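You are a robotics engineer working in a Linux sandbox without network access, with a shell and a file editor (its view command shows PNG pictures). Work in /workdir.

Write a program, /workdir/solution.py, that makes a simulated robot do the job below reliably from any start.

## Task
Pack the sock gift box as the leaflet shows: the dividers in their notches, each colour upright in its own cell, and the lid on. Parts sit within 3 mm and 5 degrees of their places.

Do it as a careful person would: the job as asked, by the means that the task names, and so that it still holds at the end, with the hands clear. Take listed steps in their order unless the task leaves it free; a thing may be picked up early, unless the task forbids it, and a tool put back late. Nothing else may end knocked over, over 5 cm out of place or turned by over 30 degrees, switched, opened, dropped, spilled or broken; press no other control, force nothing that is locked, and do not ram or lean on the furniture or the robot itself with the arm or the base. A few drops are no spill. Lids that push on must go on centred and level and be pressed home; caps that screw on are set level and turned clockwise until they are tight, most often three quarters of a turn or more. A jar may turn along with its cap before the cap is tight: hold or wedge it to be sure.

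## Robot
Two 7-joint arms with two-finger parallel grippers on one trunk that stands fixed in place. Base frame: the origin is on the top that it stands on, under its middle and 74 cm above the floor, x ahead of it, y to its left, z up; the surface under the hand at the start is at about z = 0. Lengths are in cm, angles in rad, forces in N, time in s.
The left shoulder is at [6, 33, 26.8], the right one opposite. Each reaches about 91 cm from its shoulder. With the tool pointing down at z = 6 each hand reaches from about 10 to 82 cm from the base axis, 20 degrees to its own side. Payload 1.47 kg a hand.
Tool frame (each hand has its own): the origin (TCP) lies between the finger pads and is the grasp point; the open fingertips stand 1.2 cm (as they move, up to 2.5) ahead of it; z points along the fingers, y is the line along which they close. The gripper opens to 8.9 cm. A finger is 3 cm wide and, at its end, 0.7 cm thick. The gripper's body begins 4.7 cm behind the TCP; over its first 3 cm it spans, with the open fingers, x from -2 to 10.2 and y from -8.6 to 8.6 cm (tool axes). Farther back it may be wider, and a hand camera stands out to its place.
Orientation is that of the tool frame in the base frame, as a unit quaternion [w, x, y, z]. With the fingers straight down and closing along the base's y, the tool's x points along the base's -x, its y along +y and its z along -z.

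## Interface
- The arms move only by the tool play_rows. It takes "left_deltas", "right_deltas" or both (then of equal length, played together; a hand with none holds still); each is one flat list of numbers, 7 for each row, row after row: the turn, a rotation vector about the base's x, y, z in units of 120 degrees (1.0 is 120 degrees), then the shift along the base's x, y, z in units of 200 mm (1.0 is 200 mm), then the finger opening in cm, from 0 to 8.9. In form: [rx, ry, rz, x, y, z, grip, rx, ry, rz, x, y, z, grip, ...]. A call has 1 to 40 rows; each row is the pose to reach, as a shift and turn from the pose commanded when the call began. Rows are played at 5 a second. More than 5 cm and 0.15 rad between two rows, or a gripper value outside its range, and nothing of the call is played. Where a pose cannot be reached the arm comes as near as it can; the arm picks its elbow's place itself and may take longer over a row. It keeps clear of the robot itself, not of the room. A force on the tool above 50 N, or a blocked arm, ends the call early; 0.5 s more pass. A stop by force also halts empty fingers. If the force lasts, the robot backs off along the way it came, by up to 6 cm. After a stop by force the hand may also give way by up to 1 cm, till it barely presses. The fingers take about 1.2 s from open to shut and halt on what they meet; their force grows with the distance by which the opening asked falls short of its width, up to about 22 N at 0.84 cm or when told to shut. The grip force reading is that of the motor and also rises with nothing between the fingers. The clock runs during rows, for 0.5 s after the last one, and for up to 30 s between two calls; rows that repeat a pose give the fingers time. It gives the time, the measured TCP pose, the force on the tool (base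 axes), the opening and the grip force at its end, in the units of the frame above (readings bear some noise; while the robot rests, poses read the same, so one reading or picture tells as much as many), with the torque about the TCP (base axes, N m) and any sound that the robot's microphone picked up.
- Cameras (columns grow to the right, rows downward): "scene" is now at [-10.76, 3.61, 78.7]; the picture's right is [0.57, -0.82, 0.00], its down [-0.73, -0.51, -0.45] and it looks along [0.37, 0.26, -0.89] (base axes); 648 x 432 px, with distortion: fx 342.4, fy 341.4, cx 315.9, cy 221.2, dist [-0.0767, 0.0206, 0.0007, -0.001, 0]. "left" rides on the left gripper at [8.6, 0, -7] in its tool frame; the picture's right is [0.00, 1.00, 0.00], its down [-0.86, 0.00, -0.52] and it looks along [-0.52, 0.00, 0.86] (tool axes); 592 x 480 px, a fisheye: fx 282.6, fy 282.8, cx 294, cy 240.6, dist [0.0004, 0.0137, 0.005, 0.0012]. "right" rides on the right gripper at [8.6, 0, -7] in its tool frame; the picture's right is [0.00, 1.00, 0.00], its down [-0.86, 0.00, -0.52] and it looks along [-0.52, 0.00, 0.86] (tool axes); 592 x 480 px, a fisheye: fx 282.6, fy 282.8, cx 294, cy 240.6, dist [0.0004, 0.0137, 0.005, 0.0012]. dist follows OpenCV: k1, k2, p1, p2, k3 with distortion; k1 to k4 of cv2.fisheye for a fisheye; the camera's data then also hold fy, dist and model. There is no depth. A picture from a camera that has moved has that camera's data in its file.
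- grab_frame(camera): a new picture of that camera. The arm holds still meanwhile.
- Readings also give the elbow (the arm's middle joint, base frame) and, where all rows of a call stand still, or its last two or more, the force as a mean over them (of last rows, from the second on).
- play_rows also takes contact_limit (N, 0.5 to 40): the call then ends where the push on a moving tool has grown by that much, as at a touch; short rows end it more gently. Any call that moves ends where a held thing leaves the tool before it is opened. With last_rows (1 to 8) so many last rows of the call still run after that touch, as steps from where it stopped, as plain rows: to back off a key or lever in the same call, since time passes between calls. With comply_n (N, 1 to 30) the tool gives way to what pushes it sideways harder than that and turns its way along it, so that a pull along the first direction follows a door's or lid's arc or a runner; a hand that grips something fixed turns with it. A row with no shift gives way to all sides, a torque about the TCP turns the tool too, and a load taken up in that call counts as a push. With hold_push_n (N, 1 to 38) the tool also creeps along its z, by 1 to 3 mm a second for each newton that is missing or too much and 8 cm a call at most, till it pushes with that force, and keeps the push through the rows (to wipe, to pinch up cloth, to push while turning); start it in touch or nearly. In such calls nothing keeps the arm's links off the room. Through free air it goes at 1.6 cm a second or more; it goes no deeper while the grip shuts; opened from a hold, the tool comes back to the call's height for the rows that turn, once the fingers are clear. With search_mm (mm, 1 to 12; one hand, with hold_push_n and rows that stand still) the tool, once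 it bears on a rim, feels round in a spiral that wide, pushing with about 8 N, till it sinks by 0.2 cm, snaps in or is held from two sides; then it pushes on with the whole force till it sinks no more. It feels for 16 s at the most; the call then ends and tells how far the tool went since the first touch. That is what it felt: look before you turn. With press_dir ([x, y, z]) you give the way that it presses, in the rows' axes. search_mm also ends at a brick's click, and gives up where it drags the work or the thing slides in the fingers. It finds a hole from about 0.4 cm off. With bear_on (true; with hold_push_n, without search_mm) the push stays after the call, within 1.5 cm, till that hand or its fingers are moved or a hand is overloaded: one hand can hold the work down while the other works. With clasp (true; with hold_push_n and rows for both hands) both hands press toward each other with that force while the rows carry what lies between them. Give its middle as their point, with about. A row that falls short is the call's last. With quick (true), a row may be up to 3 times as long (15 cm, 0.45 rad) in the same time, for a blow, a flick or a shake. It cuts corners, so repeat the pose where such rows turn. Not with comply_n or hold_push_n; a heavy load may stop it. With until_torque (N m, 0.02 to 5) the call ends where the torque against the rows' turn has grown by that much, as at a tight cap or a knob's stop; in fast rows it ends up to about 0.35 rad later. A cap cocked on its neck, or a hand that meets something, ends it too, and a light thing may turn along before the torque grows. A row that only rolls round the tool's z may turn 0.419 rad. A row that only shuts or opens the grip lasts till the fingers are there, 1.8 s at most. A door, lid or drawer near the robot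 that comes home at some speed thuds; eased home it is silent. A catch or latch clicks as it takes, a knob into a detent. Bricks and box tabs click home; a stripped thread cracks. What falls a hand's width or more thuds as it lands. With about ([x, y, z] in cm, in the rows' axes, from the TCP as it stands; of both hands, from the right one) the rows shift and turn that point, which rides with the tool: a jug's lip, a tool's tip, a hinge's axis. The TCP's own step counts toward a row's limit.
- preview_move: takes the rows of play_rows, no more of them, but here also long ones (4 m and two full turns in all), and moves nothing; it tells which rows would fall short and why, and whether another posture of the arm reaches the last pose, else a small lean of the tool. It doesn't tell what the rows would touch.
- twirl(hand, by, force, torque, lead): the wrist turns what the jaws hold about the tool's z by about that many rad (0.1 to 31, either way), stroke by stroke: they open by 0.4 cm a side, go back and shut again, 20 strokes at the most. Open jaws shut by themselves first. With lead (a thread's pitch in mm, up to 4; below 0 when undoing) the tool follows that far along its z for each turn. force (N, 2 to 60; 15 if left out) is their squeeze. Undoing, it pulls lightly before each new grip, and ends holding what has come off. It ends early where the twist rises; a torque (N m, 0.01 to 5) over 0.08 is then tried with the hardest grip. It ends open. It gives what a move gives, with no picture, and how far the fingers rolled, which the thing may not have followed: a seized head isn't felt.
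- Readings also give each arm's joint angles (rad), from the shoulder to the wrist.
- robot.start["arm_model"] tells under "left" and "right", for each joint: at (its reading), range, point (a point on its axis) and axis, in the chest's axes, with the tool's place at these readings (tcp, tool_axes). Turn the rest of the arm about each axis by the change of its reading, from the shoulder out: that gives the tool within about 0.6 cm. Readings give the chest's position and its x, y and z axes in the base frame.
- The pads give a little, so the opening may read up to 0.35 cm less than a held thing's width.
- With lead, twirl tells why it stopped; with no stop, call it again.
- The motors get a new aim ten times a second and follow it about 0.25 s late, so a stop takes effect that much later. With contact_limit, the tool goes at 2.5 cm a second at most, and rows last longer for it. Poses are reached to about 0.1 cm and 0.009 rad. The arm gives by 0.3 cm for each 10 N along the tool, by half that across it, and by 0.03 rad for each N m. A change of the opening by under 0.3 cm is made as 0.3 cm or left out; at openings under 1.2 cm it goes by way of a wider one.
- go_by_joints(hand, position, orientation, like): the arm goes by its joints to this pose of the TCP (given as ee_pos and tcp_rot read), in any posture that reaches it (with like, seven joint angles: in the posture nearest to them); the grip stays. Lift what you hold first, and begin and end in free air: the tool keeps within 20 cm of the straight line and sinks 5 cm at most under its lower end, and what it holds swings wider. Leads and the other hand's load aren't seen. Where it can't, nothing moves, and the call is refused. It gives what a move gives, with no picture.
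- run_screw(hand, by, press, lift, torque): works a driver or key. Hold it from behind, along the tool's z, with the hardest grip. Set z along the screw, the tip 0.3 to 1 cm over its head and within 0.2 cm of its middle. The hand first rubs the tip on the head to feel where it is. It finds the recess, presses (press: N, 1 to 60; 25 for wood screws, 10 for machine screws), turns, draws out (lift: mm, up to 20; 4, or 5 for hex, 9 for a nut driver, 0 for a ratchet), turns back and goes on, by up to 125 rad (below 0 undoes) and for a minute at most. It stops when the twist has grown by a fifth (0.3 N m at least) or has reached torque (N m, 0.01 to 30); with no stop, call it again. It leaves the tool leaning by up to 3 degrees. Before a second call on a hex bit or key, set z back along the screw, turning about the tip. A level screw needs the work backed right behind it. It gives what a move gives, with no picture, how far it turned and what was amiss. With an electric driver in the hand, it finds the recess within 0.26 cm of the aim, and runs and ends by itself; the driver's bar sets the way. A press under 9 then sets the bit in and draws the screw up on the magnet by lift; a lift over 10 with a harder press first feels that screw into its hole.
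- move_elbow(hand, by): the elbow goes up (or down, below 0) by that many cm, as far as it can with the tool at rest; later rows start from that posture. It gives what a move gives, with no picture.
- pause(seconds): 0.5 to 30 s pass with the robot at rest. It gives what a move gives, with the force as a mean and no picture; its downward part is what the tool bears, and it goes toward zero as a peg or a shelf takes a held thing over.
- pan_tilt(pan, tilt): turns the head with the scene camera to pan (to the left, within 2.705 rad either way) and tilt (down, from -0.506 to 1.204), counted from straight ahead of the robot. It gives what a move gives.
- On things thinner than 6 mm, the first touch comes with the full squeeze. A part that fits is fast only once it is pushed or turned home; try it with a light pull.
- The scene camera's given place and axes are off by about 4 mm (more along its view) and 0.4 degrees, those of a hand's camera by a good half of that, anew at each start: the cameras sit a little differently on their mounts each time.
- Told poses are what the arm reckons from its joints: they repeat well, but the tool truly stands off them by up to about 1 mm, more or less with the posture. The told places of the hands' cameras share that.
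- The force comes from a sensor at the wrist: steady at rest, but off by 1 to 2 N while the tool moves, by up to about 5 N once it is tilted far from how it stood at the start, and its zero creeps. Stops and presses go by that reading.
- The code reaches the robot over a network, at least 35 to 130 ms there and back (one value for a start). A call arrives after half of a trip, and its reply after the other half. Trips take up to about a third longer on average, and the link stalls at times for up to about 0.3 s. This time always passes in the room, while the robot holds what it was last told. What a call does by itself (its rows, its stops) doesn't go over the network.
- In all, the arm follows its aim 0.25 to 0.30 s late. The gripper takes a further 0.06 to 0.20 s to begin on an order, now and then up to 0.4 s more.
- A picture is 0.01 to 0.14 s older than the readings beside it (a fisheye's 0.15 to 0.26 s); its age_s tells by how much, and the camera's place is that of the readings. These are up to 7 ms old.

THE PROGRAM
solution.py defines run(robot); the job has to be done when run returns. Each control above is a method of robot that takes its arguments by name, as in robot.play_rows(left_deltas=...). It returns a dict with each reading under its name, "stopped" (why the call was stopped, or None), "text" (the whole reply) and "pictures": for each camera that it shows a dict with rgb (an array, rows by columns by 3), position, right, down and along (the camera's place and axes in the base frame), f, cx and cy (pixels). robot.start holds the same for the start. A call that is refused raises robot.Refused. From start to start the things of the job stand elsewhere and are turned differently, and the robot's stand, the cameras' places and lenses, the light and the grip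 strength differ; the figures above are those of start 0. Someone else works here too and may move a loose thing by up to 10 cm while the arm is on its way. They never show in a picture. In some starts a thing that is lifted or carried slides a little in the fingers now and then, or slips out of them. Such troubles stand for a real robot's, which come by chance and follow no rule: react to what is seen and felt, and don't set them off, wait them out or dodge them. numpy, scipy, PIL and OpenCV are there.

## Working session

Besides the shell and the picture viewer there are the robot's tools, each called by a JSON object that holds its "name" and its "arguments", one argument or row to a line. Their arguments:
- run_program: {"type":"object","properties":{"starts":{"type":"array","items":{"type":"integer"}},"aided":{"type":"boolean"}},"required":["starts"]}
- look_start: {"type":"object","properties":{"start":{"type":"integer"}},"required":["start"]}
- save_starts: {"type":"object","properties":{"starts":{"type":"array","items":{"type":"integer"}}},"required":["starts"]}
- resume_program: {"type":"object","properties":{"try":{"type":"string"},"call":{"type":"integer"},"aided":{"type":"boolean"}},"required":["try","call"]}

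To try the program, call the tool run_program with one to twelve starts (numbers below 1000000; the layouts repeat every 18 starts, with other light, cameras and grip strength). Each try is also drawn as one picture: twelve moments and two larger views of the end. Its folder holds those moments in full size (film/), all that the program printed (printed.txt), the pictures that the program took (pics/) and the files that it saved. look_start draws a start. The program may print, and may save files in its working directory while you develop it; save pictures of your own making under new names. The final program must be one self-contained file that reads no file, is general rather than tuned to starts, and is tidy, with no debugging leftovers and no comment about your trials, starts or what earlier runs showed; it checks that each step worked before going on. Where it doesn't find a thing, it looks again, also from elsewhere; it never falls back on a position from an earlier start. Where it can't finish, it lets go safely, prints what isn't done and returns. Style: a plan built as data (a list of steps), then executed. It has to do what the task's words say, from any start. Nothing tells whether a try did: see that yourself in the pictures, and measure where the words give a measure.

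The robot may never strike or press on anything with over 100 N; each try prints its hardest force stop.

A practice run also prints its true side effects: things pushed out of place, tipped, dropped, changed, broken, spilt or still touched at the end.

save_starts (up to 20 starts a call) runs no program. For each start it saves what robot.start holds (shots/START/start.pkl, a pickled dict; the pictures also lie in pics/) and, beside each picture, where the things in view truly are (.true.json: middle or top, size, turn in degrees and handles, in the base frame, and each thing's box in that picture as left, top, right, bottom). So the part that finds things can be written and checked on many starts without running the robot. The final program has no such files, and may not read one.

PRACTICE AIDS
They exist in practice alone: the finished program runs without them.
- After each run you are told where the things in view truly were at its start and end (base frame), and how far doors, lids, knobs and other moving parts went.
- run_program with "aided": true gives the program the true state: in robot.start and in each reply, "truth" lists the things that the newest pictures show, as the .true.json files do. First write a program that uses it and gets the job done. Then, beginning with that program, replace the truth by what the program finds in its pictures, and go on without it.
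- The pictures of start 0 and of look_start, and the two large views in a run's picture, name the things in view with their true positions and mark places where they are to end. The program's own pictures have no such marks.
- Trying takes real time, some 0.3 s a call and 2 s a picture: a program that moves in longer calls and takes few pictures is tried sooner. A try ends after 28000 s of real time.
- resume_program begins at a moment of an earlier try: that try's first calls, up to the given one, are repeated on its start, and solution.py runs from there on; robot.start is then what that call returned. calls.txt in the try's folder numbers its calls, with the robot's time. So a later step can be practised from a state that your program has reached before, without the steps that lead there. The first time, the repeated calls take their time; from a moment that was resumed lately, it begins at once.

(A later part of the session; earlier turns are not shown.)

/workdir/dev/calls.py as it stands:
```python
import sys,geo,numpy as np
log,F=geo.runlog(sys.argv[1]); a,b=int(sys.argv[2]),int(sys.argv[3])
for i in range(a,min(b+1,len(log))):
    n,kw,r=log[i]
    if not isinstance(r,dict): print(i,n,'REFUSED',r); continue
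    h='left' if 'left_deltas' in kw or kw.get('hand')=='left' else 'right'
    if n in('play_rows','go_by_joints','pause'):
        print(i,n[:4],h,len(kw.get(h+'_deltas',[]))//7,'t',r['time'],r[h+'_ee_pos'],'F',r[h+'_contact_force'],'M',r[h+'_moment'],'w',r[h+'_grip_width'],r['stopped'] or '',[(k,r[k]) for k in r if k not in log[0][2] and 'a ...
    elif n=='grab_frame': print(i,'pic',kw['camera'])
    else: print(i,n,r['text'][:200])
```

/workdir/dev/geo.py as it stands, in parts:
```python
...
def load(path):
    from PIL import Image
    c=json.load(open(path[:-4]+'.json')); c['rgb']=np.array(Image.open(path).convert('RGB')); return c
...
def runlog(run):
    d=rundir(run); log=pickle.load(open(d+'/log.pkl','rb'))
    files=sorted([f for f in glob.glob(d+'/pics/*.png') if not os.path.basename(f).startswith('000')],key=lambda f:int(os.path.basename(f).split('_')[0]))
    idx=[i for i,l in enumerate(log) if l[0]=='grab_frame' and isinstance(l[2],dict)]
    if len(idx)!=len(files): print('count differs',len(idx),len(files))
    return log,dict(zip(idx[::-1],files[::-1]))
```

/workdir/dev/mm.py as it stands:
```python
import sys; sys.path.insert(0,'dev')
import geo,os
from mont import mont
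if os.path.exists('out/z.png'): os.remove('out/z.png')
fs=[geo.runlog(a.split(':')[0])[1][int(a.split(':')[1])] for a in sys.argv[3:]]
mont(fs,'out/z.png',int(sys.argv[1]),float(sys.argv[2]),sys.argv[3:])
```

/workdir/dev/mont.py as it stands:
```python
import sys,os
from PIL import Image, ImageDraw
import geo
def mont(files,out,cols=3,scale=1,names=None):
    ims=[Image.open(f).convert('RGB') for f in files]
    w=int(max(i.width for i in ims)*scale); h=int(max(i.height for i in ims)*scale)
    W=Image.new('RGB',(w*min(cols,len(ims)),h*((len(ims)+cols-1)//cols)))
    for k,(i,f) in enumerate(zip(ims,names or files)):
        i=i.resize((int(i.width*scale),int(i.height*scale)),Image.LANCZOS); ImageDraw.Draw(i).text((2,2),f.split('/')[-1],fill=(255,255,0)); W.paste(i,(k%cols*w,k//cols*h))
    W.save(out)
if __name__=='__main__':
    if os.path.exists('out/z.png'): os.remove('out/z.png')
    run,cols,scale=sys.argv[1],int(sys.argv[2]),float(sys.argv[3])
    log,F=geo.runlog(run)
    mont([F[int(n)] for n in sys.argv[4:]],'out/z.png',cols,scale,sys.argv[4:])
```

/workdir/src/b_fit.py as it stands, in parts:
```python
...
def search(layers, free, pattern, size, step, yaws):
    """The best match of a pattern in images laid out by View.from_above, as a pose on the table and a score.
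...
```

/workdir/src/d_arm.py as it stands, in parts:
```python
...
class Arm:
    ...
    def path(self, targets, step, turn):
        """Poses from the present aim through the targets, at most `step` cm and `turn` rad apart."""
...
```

View /workdir/out/z.png

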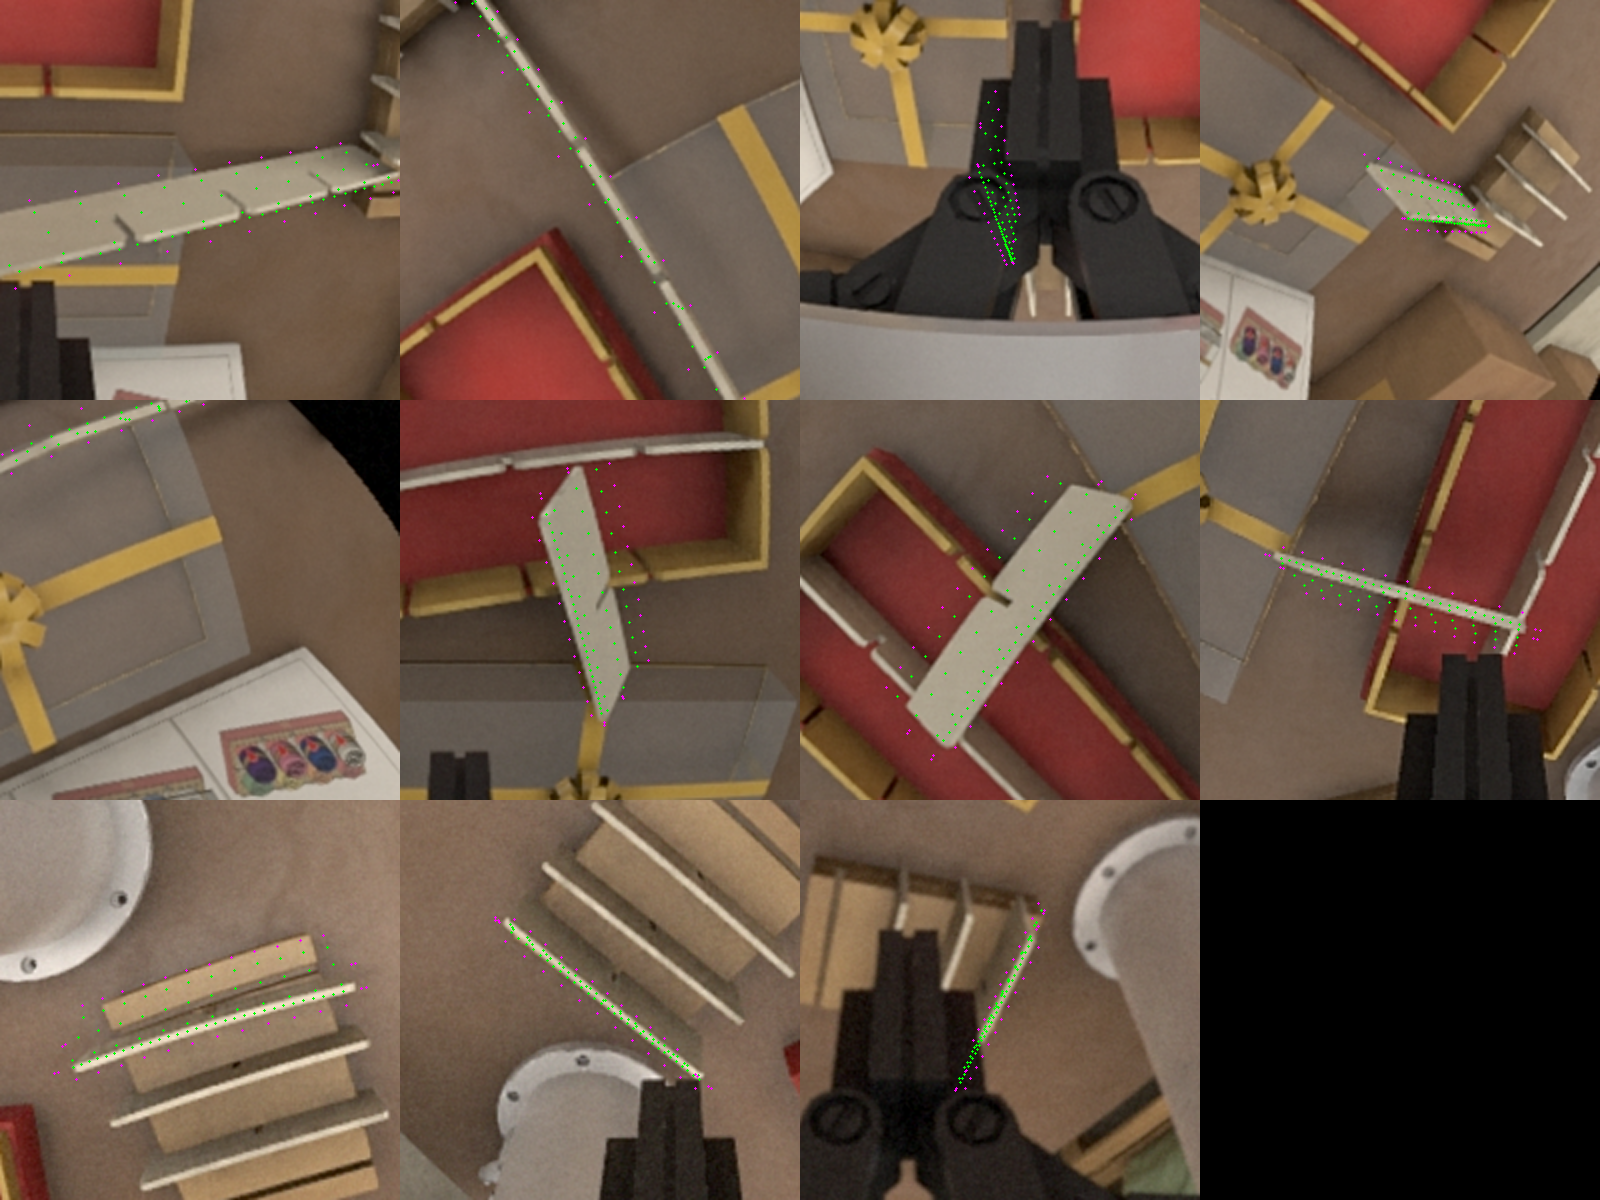

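```bash
cd /workdir; python dev/calls.py 26_58 219 258 | cut -c1-135; python - <<'E'
import sys; sys.path.insert(0,'dev')
import geo
log,F=geo.runlog('26_58'); print([(i,log[i][1]['camera']) for i in sorted(F) if 214<=i<=260])
for i in sorted(F):
    if 214<=i<=260: print(i,[(t['name'][:5],t['centre'],t['yaw'],t['tilt']) for t in log[i][2]['truth'] if t['name']=='sock box' or 'short' in t['name'] and t['centre'][2]!=2.3])
E
```

```text
219 play left 26 t 434.7 [24.79, 41.38, 17.03] F [0.3, -0.6, 0.1] M [0.1, 0.05, -0.01] w 4.96  
220 play left 15 t 438.4 [24.85, 41.35, 10.68] F [0.4, -0.5, 0.0] M [0.08, 0.07, -0.01] w 4.96  
221 play left 9 t 440.8 [24.86, 41.31, 7.23] F [0.2, -0.7, 0.1] M [0.1, 0.04, 0.01] w 4.96  
222 play left 15 t 443.9 [24.86, 41.32, 4.61] F [0.2, -1.1, 1.1] M [0.09, 0.04, 0.01] w 4.96 stopped in row 12 (left hand): the force o
223 play left 3 t 445.1 [24.84, 41.32, 4.76] F [0.0, -0.3, 0.5] M [0.05, 0.01, -0.01] w 4.96  
224 play left 3 t 447.0 [24.81, 41.33, 4.77] F [0.2, -0.4, 0.4] M [0.09, 0.04, -0.01] w 3.81  
225 play left 11 t 449.8 [24.82, 41.34, 12.59] F [0.2, -0.5, 0.1] M [0.09, 0.04, -0.01] w 3.81  
226 play left 27 t 455.9 [11.22, 62.5, 21.98] F [0.5, -0.5, 0.0] M [0.09, 0.08, -0.01] w 3.81  
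227 go_b right 0 t 460.2 [26.99, 14.06, 32.45] F [0.0, -0.6, -0.2] M [0.0, -0.02, 0.06] w 0.0  
228 play left 23 t 465.4 [33.69, 32.11, 25.74] F [0.2, -0.6, -0.2] M [0.09, 0.04, -0.01] w 3.81  
229 play left 7 t 467.5 [32.02, 24.84, 25.78] F [0.4, -0.8, -0.4] M [0.11, 0.06, -0.01] w 3.81  
230 play right 35 t 475.7 [27.05, 14.04, 23.53] F [-0.1, -0.5, -0.1] M [-0.01, -0.01, 0.04] w 3.49  
231 play right 14 t 479.1 [29.54, 19.53, 23.49] F [-0.2, -0.4, -0.1] M [-0.02, -0.01, 0.04] w 3.49  
232 play right 3 t 481.2 [29.54, 19.54, 23.46] F [-0.3, -0.6, -0.2] M [0.0, 0.02, 0.0] w 0.32  
233 play left 3 t 482.6 [32.04, 24.86, 25.79] F [0.2, -0.5, 0.1] M [0.09, 0.05, -0.01] w 4.2  
234 play left 3 t 484.3 [32.04, 24.86, 25.79] F [0.1, -0.7, 0.2] M [0.11, 0.02, -0.01] w 5.8  
235 play left 9 t 486.7 [32.2, 24.83, 31.77] F [-0.2, -0.8, 0.0] M [0.12, -0.02, -0.01] w 5.8  
236 play right 33 t 493.9 [29.5, 19.5, 23.48] F [-0.2, -0.7, 0.0] M [-0.03, -0.01, 0.04] w 0.27  
237 play left 5 t 496.0 [33.2, 27.61, 31.85] F [0.1, -0.4, 0.0] M [0.07, 0.02, -0.01] w 3.52  
238 play left 15 t 499.6 [33.19, 27.57, 25.76] F [-0.1, -0.8, 0.4] M [0.11, 0.0, 0.0] w 3.52  
239 play left 3 t 501.7 [33.19, 27.57, 25.75] F [-0.4, -0.4, 0.4] M [0.07, 0.0, 0.02] w 0.27  
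240 play right 3 t 503.4 [29.5, 19.49, 23.48] F [-0.3, -0.8, 0.1] M [-0.04, 0.0, 0.03] w 0.65  
241 play right 3 t 505.1 [29.5, 19.49, 23.48] F [-0.2, -0.8, -0.1] M [-0.01, -0.01, 0.05] w 2.24  
242 play right 9 t 507.5 [26.98, 14.06, 23.49] F [0.1, -0.6, 0.0] M [-0.03, 0.0, 0.07] w 2.24  
243 play right 9 t 509.9 [27.01, 14.0, 32.99] F [0.0, -0.5, -0.1] M [0.0, -0.01, 0.06] w 2.24  
244 go_b right 0 t 514.4 [36.9, -41.32, 27.97] F [0.2, -0.3, 0.4] M [0.05, 0.02, -0.01] w 2.24  
245 play left 14 t 517.9 [27.82, 25.21, 11.96] F [-0.2, -0.8, 0.2] M [0.14, -0.03, 0.0] w 0.27  
246 play left 10 t 519.6 [27.88, 25.22, 10.74] F [-0.2, -0.5, 0.2] M [0.07, -0.04, 0.0] w 0.32 stopped in row 6 (left hand): the force 
247 paus right 0 t 521.7 [36.94, -41.3, 27.94] F [-0.1, -0.2, 0.2] M [0.03, -0.01, 0.0] w 2.24  
248 play left 3 t 523.0 [27.87, 25.24, 10.74] F [0.1, -0.7, 0.1] M [0.1, 0.02, -0.01] w 0.27  
249 play left 8 t 525.2 [27.84, 25.25, 19.05] F [-0.2, -0.8, 0.1] M [0.11, -0.02, -0.01] w 0.27  
250 play right 3 t 526.4 [36.94, -41.3, 27.94] F [0.1, -0.2, 0.1] M [0.03, 0.01, -0.01] w 2.24  
251 play left 23 t 531.7 [26.1, 51.77, 20.92] F [-0.1, -0.6, 0.1] M [0.1, 0.0, -0.01] w 0.27  
252 play left 16 t 535.5 [11.24, 62.52, 22.05] F [-0.1, -0.8, 0.2] M [0.13, -0.01, 0.0] w 0.27  
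253 play left 23 t 540.7 [30.54, 40.68, 15.77] F [-0.2, -0.6, 0.2] M [0.09, -0.02, 0.0] w 0.27  
254 play left 16 t 544.6 [27.87, 25.19, 12.16] F [1.7, -0.2, 4.4] M [0.14, 0.21, -0.04] w 0.32  
255 play left 10 t 547.2 [27.85, 25.22, 9.57] F [1.6, -0.6, 5.1] M [0.07, 0.36, 0.01] w 0.27  
256 pic left
257 play right 18 t 552.7 [24.3, -2.7, 16.01] F [0.3, -0.6, 0.1] M [0.08, 0.05, 0.0] w 0.0  
258 pic right
[(214, 'left'), (256, 'left'), (258, 'right')]
214 [('sock ', [24.9, 19.6, 2.2], -90.0, 0), ('short', [24.8, 41.4, 2.5], -95.0, 90)]
256 [('sock ', [18.6, 13.2, 2.2], -77.0, 0), ('short', [24.6, 25.3, 6.8], 179.0, 5)]
258 [('sock ', [18.6, 13.2, 2.2], -77.0, 0), ('short', [24.5, 25.3, 6.7], 180.0, 5)]
```

```bash
cd /workdir; ls runs/026_start58/film/; python dev/mm.py 2 1.2 26_58:256 26_58:258; grep -n "t\b" runs/026_start58/calls.txt | head -2; python - <<'E'
import pickle
log=pickle.load(open('runs/026_start58/log.pkl','rb'))
for i in range(236,256):
    r=log[i][2]
    if isinstance(r,dict): print(i,r.get('left_tcp_rot'),[k for k in r if 'sound' in k or 'heard' in k], r.get('sound'), r.get('left_finger_force'), len(r.get('truth',[])))
E
```

```text
00_0s.png
01_22s.png
02_66s.png
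03_95s.png
04_127s.png
05_187s.png
06_243s.png
07_339s.png
08_427s.png
09_532s.png
10_738s.png
11_760s.png
6:6 14.7 s pan_tilt
236 [-0.014, 0.84, 0.542, -0.009] [] None 0.0 16
237 [0.0, 0.842, 0.539, 0.001] [] None 0.0 16
238 [0.0, 0.842, 0.539, 0.001] [] None 0.0 16
239 [0.0, 0.842, 0.539, 0.001] [] None 25.1 16
240 [0.0, 0.842, 0.539, 0.001] [] None 25.3 16
241 [0.0, 0.842, 0.539, 0.001] [] None 25.3 16
242 [0.0, 0.842, 0.539, 0.001] [] None 25.1 16
243 [0.0, 0.842, 0.539, 0.001] [] None 25.1 16
244 [0.0, 0.842, 0.539, 0.001] [] None 24.9 16
245 [-0.002, 1.0, -0.001, -0.003] [] None 24.9 16
246 [-0.003, 1.0, -0.002, -0.003] [] None 25.1 16
247 [0.002, 1.0, -0.002, -0.002] [] None 24.6 16
248 [0.002, 1.0, -0.002, -0.002] [] None 25.7 16
249 [0.002, 1.0, -0.002, -0.002] [] None 24.7 16
250 [0.002, 1.0, -0.002, -0.002] [] None 24.8 16
251 [-0.001, 0.278, 0.961, 0.002] [] None 25.1 16
252 [0.0, -0.461, 0.887, -0.001] [] None 25.1 16
253 [0.0, 0.724, 0.69, 0.002] [] None 25.4 16
254 [-0.001, 1.0, -0.003, -0.003] [] None 24.9 16
255 [0.003, 1.0, -0.004, -0.003] [] None 24.7 16
```

View /workdir/out/z.png

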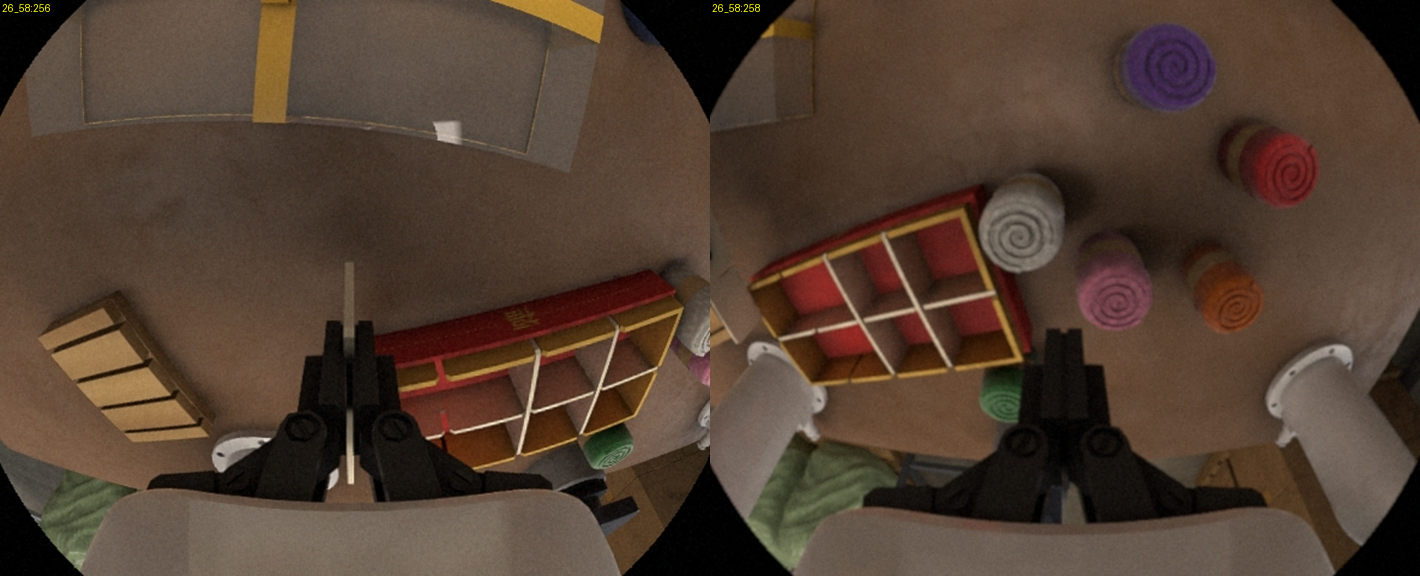

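```bash
cd /workdir; python - <<'E'
import glob,re
out=[]
for f in sorted(glob.glob('runs/0[12]*/notes.txt')):
    cur=''
    for l in open(f):
        if ' cost ' in l: cur=l.split()[1]; first=True
        m=re.search(r'SLID \[(.*?)\] (\S+)',l)
        if m and cur in('long','short','lid') and first: out.append((abs(float(m[2])),cur,f[5:16],m[1]))
        if 'SLID' in l or 'in hand' in l: first=False
print(len(out)); print(*sorted(out)[::-1][:14],sep='\n')
E
```

```text
30
(8.4, 'lid', '018_start11', '-0.06  0.03 -0.19')
(6.8, 'lid', '018_start11', '-0.11  0.05 -0.1 ')
(6.6, 'long', '025_start29', '-0.25  0.06 -1.44')
(6.6, 'lid', '018_start11', '-0.09  0.02 -0.17')
(4.8, 'short', '025_start50', ' 0.1   0.01 -0.04')
(4.2, 'short', '014_start5/', '-0.31 -0.01  0.24')
(3.9, 'short', '020_start20', '0.09 0.01 0.15')
(3.7, 'short', '026_start59', ' 0.23  0.03 -0.24')
(3.7, 'long', '020_start20', '0.06 0.08 0.59')
(3.5, 'short', '020_start23', ' 0.22  0.07 -0.22')
(3.5, 'short', '012_start0/', ' 0.22 -0.   -0.12')
(3.3, 'short', '019_start16', ' 0.27  0.04 -0.19')
(3.2, 'short', '024_start47', ' 0.07 -0.01  0.16')
(3.1, 'short', '019_start16', ' 0.08  0.   -0.11')
```

```bash
cd /workdir; for f in runs/02[1-6]*/notes.txt; do awk -v f=${f:5:11} '/divider left cost.*relay/{r=1;next} /TROUBLE/{if(r)print f,$0; r=0} /SLID|in hand/{if(r)print f,$0; r=0}' $f; done | grep -v -E "met something on|grip on" | cut -c1-130; python - <<'E'
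import pickle,numpy as np,sys
sys.path.insert(0,'dev')
log=pickle.load(open('runs/026_start58/log.pkl','rb'))
for i in (227,243,244): print(log[i][2]['right_joint angles'],log[i][2]['right_ee_pos'],log[i][2]['text'][:100])
E
sed -n 1,30p dev/kin.py
```

```text
021_start24 219 TROUBLE no arm can carry the short divider on
021_start29 178 TROUBLE no arm can carry the short divider on
022_start24 219   in hand [ 0.12 -0.   -0.07] 0.3 err [0.06 0.07 0.01] tilt 0 vs 0.4
022_start27 149 TROUBLE the left hand met something
022_start29 228 TROUBLE the short divider slipped from the fingers
022_start29 315   in hand [ 0.01 -0.    0.21] -0.4 err [ 0.07  0.01 -0.1 ] tilt 0 vs 0.4
022_start32 188 TROUBLE the right hand met something
025_start27 285 TROUBLE the short divider slipped from the fingers
025_start27 347   SLID [-0.11  0.   -0.26] -0.0 err [0.03 0.04 0.02] tilt 0 vs 0.2
025_start29 291   in hand [ 0.06 -0.    0.06] 0.7 err [ 0.09 -0.04 -0.1 ] tilt 0 vs 0.7
025_start49 242 TROUBLE the short divider slipped from the fingers
025_start49 314   in hand [ 0.07 -0.    0.08] 0.2 err [ 0.08  0.06 -0.06] tilt 0 vs 0.3
025_start50 384 TROUBLE the short divider slipped from the fingers
025_start51 161   in hand [ 0.12 -0.01  0.07] -0.1 err [ 0.01  0.06 -0.02] tilt 0 vs 0.2
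025_start51 471   in hand [-0.1  -0.   -0.05] 0.3 err [-0.05  0.03  0.09] tilt 0 vs 0.2
025_start52 144   in hand [ 0.09 -0.01  0.03] 0.2 err [-0.05  0.05 -0.07] tilt 0 vs 0.4
025_start52 342   in hand [0.   0.   0.09] -0.0 err [ 0.01 -0.03 -0.08] tilt 0 vs 0.1
026_start32 145   in hand [-0.1   0.   -0.09] -0.7 err [ 0.02 -0.05  0.01] tilt 1 vs 0.8
026_start32 244   in hand [-0.11  0.   -0.07] -0.1 err [-0.   -0.   -0.01] tilt 0 vs 0.2
026_start50 146   in hand [0.18 0.01 0.05] 0.7 err [0.04 0.1  0.02] tilt 1 vs 0.8
026_start53 255 TROUBLE the short divider slipped from the fingers
026_start53 299 TROUBLE the short divider slipped from the fingers
026_start53 344 TROUBLE the short divider slipped from the fingers
026_start53 477   in hand [-0.01  0.    0.11] 0.4 err [-0.05  0.05 -0.02] tilt 0 vs 0.3
026_start55 140   in hand [-0.03 -0.01  0.2 ] 0.1 err [ 0.02  0.15 -0.02] tilt 0 vs 0.2
026_start55 269   in hand [-0.11 -0.01  0.17] 0.2 err [-0.17  0.05 -0.08] tilt 0 vs 0.2
026_start58 246 TROUBLE the left hand met something
026_start58 336   in hand [-0.2   0.    0.13] -0.3 err [-0.03 -0.08 -0.17] tilt 0 vs 0.3
026_start60 254   in hand [-0.15  0.01  0.05] -0.2 err [-0.09  0.01 -0.17] tilt 0 vs 0.6
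026_start61 284   in hand [ 0.05 -0.   -0.08] -0.5 err [0.   0.04 0.1 ] tilt 1 vs 0.7
026_start61 412   in hand [-0.02  0.   -0.11] -0.1 err [-0.01  0.02  0.12] tilt 0 vs 0.4
[2.431, 1.098, -1.637, 2.672, -0.194, -1.36, 1.176] [26.99, 14.06, 32.45] time: 460.2
left_ee_pos: [11.23, 62.5, 21.99]
left_tcp_rot: [0.0, -0.462, 0.887, 0.003]
left_contact
[2.461, 0.731, -1.534, 2.69, -0.152, -1.292, 0.784] [27.01, 14.0, 32.99] time: 509.9
left_ee_pos: [33.2, 27.57, 25.76]
left_tcp_rot: [0.0, 0.842, 0.539, 0.001]
left_contact_
[-0.251, -0.543, -0.009, 2.391, -0.005, 1.295, 0.003] [36.9, -41.32, 27.97] time: 514.4
left_ee_pos: [33.2, 27.57, 25.76]
left_tcp_rot: [0.0, 0.842, 0.539, 0.001]
left_contact_
import numpy as np, pickle
from scipy.spatial.transform import Rotation as Rot
class Arm:
    def __init__(s,m,chest):
        s.at=np.array(m['at']); s.rng=np.array(m['range']); s.pt=np.array(m['point'])+chest; s.ax=np.array(m['axis']); s.ax/=np.linalg.norm(s.ax,axis=1)[:,None]
        s.tcp=np.array(m['tcp'])+chest; s.R=np.array(m['tool_axes']).T
    def fk(s,q):
        R=np.eye(3); t=np.zeros(3); P=[];A=[]
        for i in range(7):
            p=R@s.pt[i]+t; a=R@s.ax[i]; P.append(p);A.append(a)
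            Ri=Rot.from_rotvec(a*(q[i]-s.at[i])).as_matrix()
            R=Ri@R; t=Ri@(t-p)+p
        return R@s.tcp+t, R@s.R, np.array(P), np.array(A)
    def ik(s,p,R,q,n=100):
        q=np.array(q,float)
        for _ in range(n):
            p0,R0,P,A=s.fk(q)
            e=np.r_[p-p0,20*Rot.from_matrix(R@R0.T).as_rotvec()]
            if np.linalg.norm(e)<.01: break
            J=np.vstack([np.cross(A,p0-P).T,20*A.T])
            dq=J.T@np.linalg.solve(J@J.T+np.eye(6)*1.0,e)
            dq*=min(1,.3/np.abs(dq).max())
            q=np.clip(q+dq,s.rng[:,0],s.rng[:,1])
        return q,np.linalg.norm(e)
def down(yaw):
    return Rot.from_euler('z',yaw).as_matrix()@np.diag([-1.,1,-1])
```

```bash
cd /workdir; for a in "26_53 250 255" "26_53 295 299" "26_53 340 344" "25_27 281 285" "25_49 238 242" "25_50 380 384" "22_29 224 228"; do echo "-- $a"; python dev/calls.py $a | cut -c1-118 | tail -4; done; grep -E "SEEK" runs/026_start53/notes.txt | cut -c1-170 | tail -9
```

```text
-- 26_53 250 255
252 play left 3 t 493.8 [30.12, 45.63, 4.69] F [0.2, 0.2, -0.4] M [-0.04, 0.04, -0.01] w 5.0  
253 play left 3 t 495.6 [30.13, 45.63, 4.73] F [0.4, 0.1, 1.3] M [-0.03, 0.04, -0.01] w 3.8  
254 play left 11 t 498.4 [30.09, 45.64, 12.51] F [0.6, 0.3, -0.3] M [-0.06, 0.1, -0.01] w 3.8  
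255 play left 15 t 503.3 [27.82, 50.15, 17.99] F [0.6, 0.3, -0.3] M [-0.04, 0.08, -0.01] w 0.0  
-- 26_53 295 299
296 play left 3 t 563.1 [30.16, 45.69, 4.7] F [0.9, 0.1, 0.3] M [-0.01, 0.15, 0.0] w 5.04  
297 play left 3 t 564.7 [30.16, 45.68, 4.75] F [0.8, 0.0, 0.7] M [0.01, 0.1, -0.02] w 3.8  
298 play left 11 t 567.5 [30.19, 45.66, 12.49] F [0.7, -0.1, 0.1] M [0.02, 0.11, -0.01] w 3.8  
299 play left 22 t 568.7 [29.65, 47.05, 17.28] F [0.6, 0.2, 0.1] M [-0.03, 0.1, -0.01] w 0.0 stopped in row 4 (left ha
-- 26_53 340 344
341 play left 16 t 636.2 [11.18, 62.53, 21.98] F [0.6, 0.1, -0.3] M [-0.01, 0.1, 0.0] w 3.8  
342 go_b left 0 t 637.5 [11.2, 62.53, 22.02] F [0.7, 0.1, -0.1] M [0.0, 0.11, -0.01] w 3.28  [('heard', 'thud')]
343 go_b right 0 t 638.1 [36.82, -41.25, 28.01] F [-0.1, -0.5, -0.5] M [0.08, -0.01, 0.0] w 0.0 stopped (left hand): t
344 play left 23 t 643.4 [33.59, 32.09, 25.71] F [0.4, 0.0, -0.2] M [0.02, 0.08, -0.01] w 0.0  
-- 25_27 281 285
282 play left 23 t 474.6 [15.01, 61.78, 21.2] F [-0.2, 0.3, 0.3] M [-0.03, -0.03, 0.0] w 3.8  
283 play left 7 t 476.6 [11.23, 62.52, 21.97] F [0.1, 0.3, 0.0] M [-0.03, 0.03, 0.01] w 3.8  
284 go_b right 0 t 481.2 [26.98, 14.04, 32.46] F [4.2, -1.4, -3.0] M [0.37, -0.16, 0.68] w 0.0  
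285 play left 23 t 486.7 [33.69, 32.12, 25.78] F [-0.1, 0.3, 0.1] M [-0.04, 0.0, 0.01] w 0.0 stopped in row 23 (left h
-- 25_49 238 242
239 play left 15 t 403.8 [24.98, 56.01, 4.66] F [-0.4, -0.8, 0.7] M [0.09, -0.02, 0.0] w 4.91 stopped in row 13 (left 
240 play left 3 t 405.1 [25.07, 56.04, 4.76] F [0.0, -0.7, -0.1] M [0.08, -0.02, 0.0] w 4.91  
241 play left 3 t 407.0 [25.07, 56.04, 4.82] F [-0.1, -0.7, 0.0] M [0.09, -0.03, -0.01] w 3.8  
242 play left 11 t 413.2 [25.05, 56.0, 12.6] F [0.0, -0.7, -0.1] M [0.09, -0.01, 0.01] w 0.0  
-- 25_50 380 384
381 play left 15 t 765.8 [19.24, 61.65, 4.58] F [0.0, -0.3, 0.6] M [0.04, 0.03, -0.02] w 5.01 stopped in row 13 (left 
382 play left 3 t 767.1 [19.23, 61.63, 4.72] F [0.3, -0.5, 0.0] M [0.07, 0.05, -0.03] w 5.01  [('stops so far', '1, th
383 play left 3 t 768.9 [19.28, 61.61, 4.78] F [0.3, -0.1, 1.0] M [0.05, 0.05, -0.02] w 3.81  [('stops so far', '1, th
384 play left 11 t 771.2 [19.27, 61.56, 12.58] F [0.1, 0.1, 0.3] M [-0.02, 0.03, -0.03] w 0.0 stopped in row 10 (left 
-- 22_29 224 228
225 play left 3 t 421.6 [20.13, 52.34, 4.74] F [0.3, 0.3, -0.3] M [-0.05, 0.03, -0.01] w 5.0  
226 play left 3 t 423.5 [20.14, 52.34, 4.82] F [0.6, 0.8, 1.4] M [-0.1, 0.08, 0.0] w 3.8  
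227 play left 11 t 426.4 [20.18, 52.36, 12.62] F [0.3, 0.3, -0.2] M [-0.07, 0.04, -0.01] w 3.8  
228 play left 29 t 431.8 [19.18, 54.25, 17.82] F [0.2, 0.4, 0.0] M [-0.07, 0.02, -0.01] w 0.0  
288   SEEK short divider [31.78 46.72  2.49] (([30.19, 45.68,  2.49]), 90) truth [([30.3, 45.6, 2.5], -57.0, 90)]
318   SEEK short divider [26.82 43.39  2.44] (([28.39, 44.47,  2.44]), 90) truth [([28.6, 44.4, 2.5], -56.0, 90)]
330   SEEK short divider [26.83 43.39  2.46] (([28.39, 44.47,  2.46]), 90) truth [([28.6, 44.4, 2.5], -56.0, 90)]
363   SEEK short divider [33.59 32.09 25.71] None truth []
374   SEEK short divider [33.59 32.09 25.71] None truth []
396   SEEK short divider [28 30  0] None truth []
409   SEEK short divider [28 30  0] None truth []
426   SEEK short divider [28 52  0] None truth [([11.0, 62.6, 0.2], -125.0, 90)]
442   SEEK short divider [ 9.2  63.69  0.33] (([10.75, 62.59,  0.33]), 90) truth [([11.0, 62.6, 0.2], -125.0, 90)]
```

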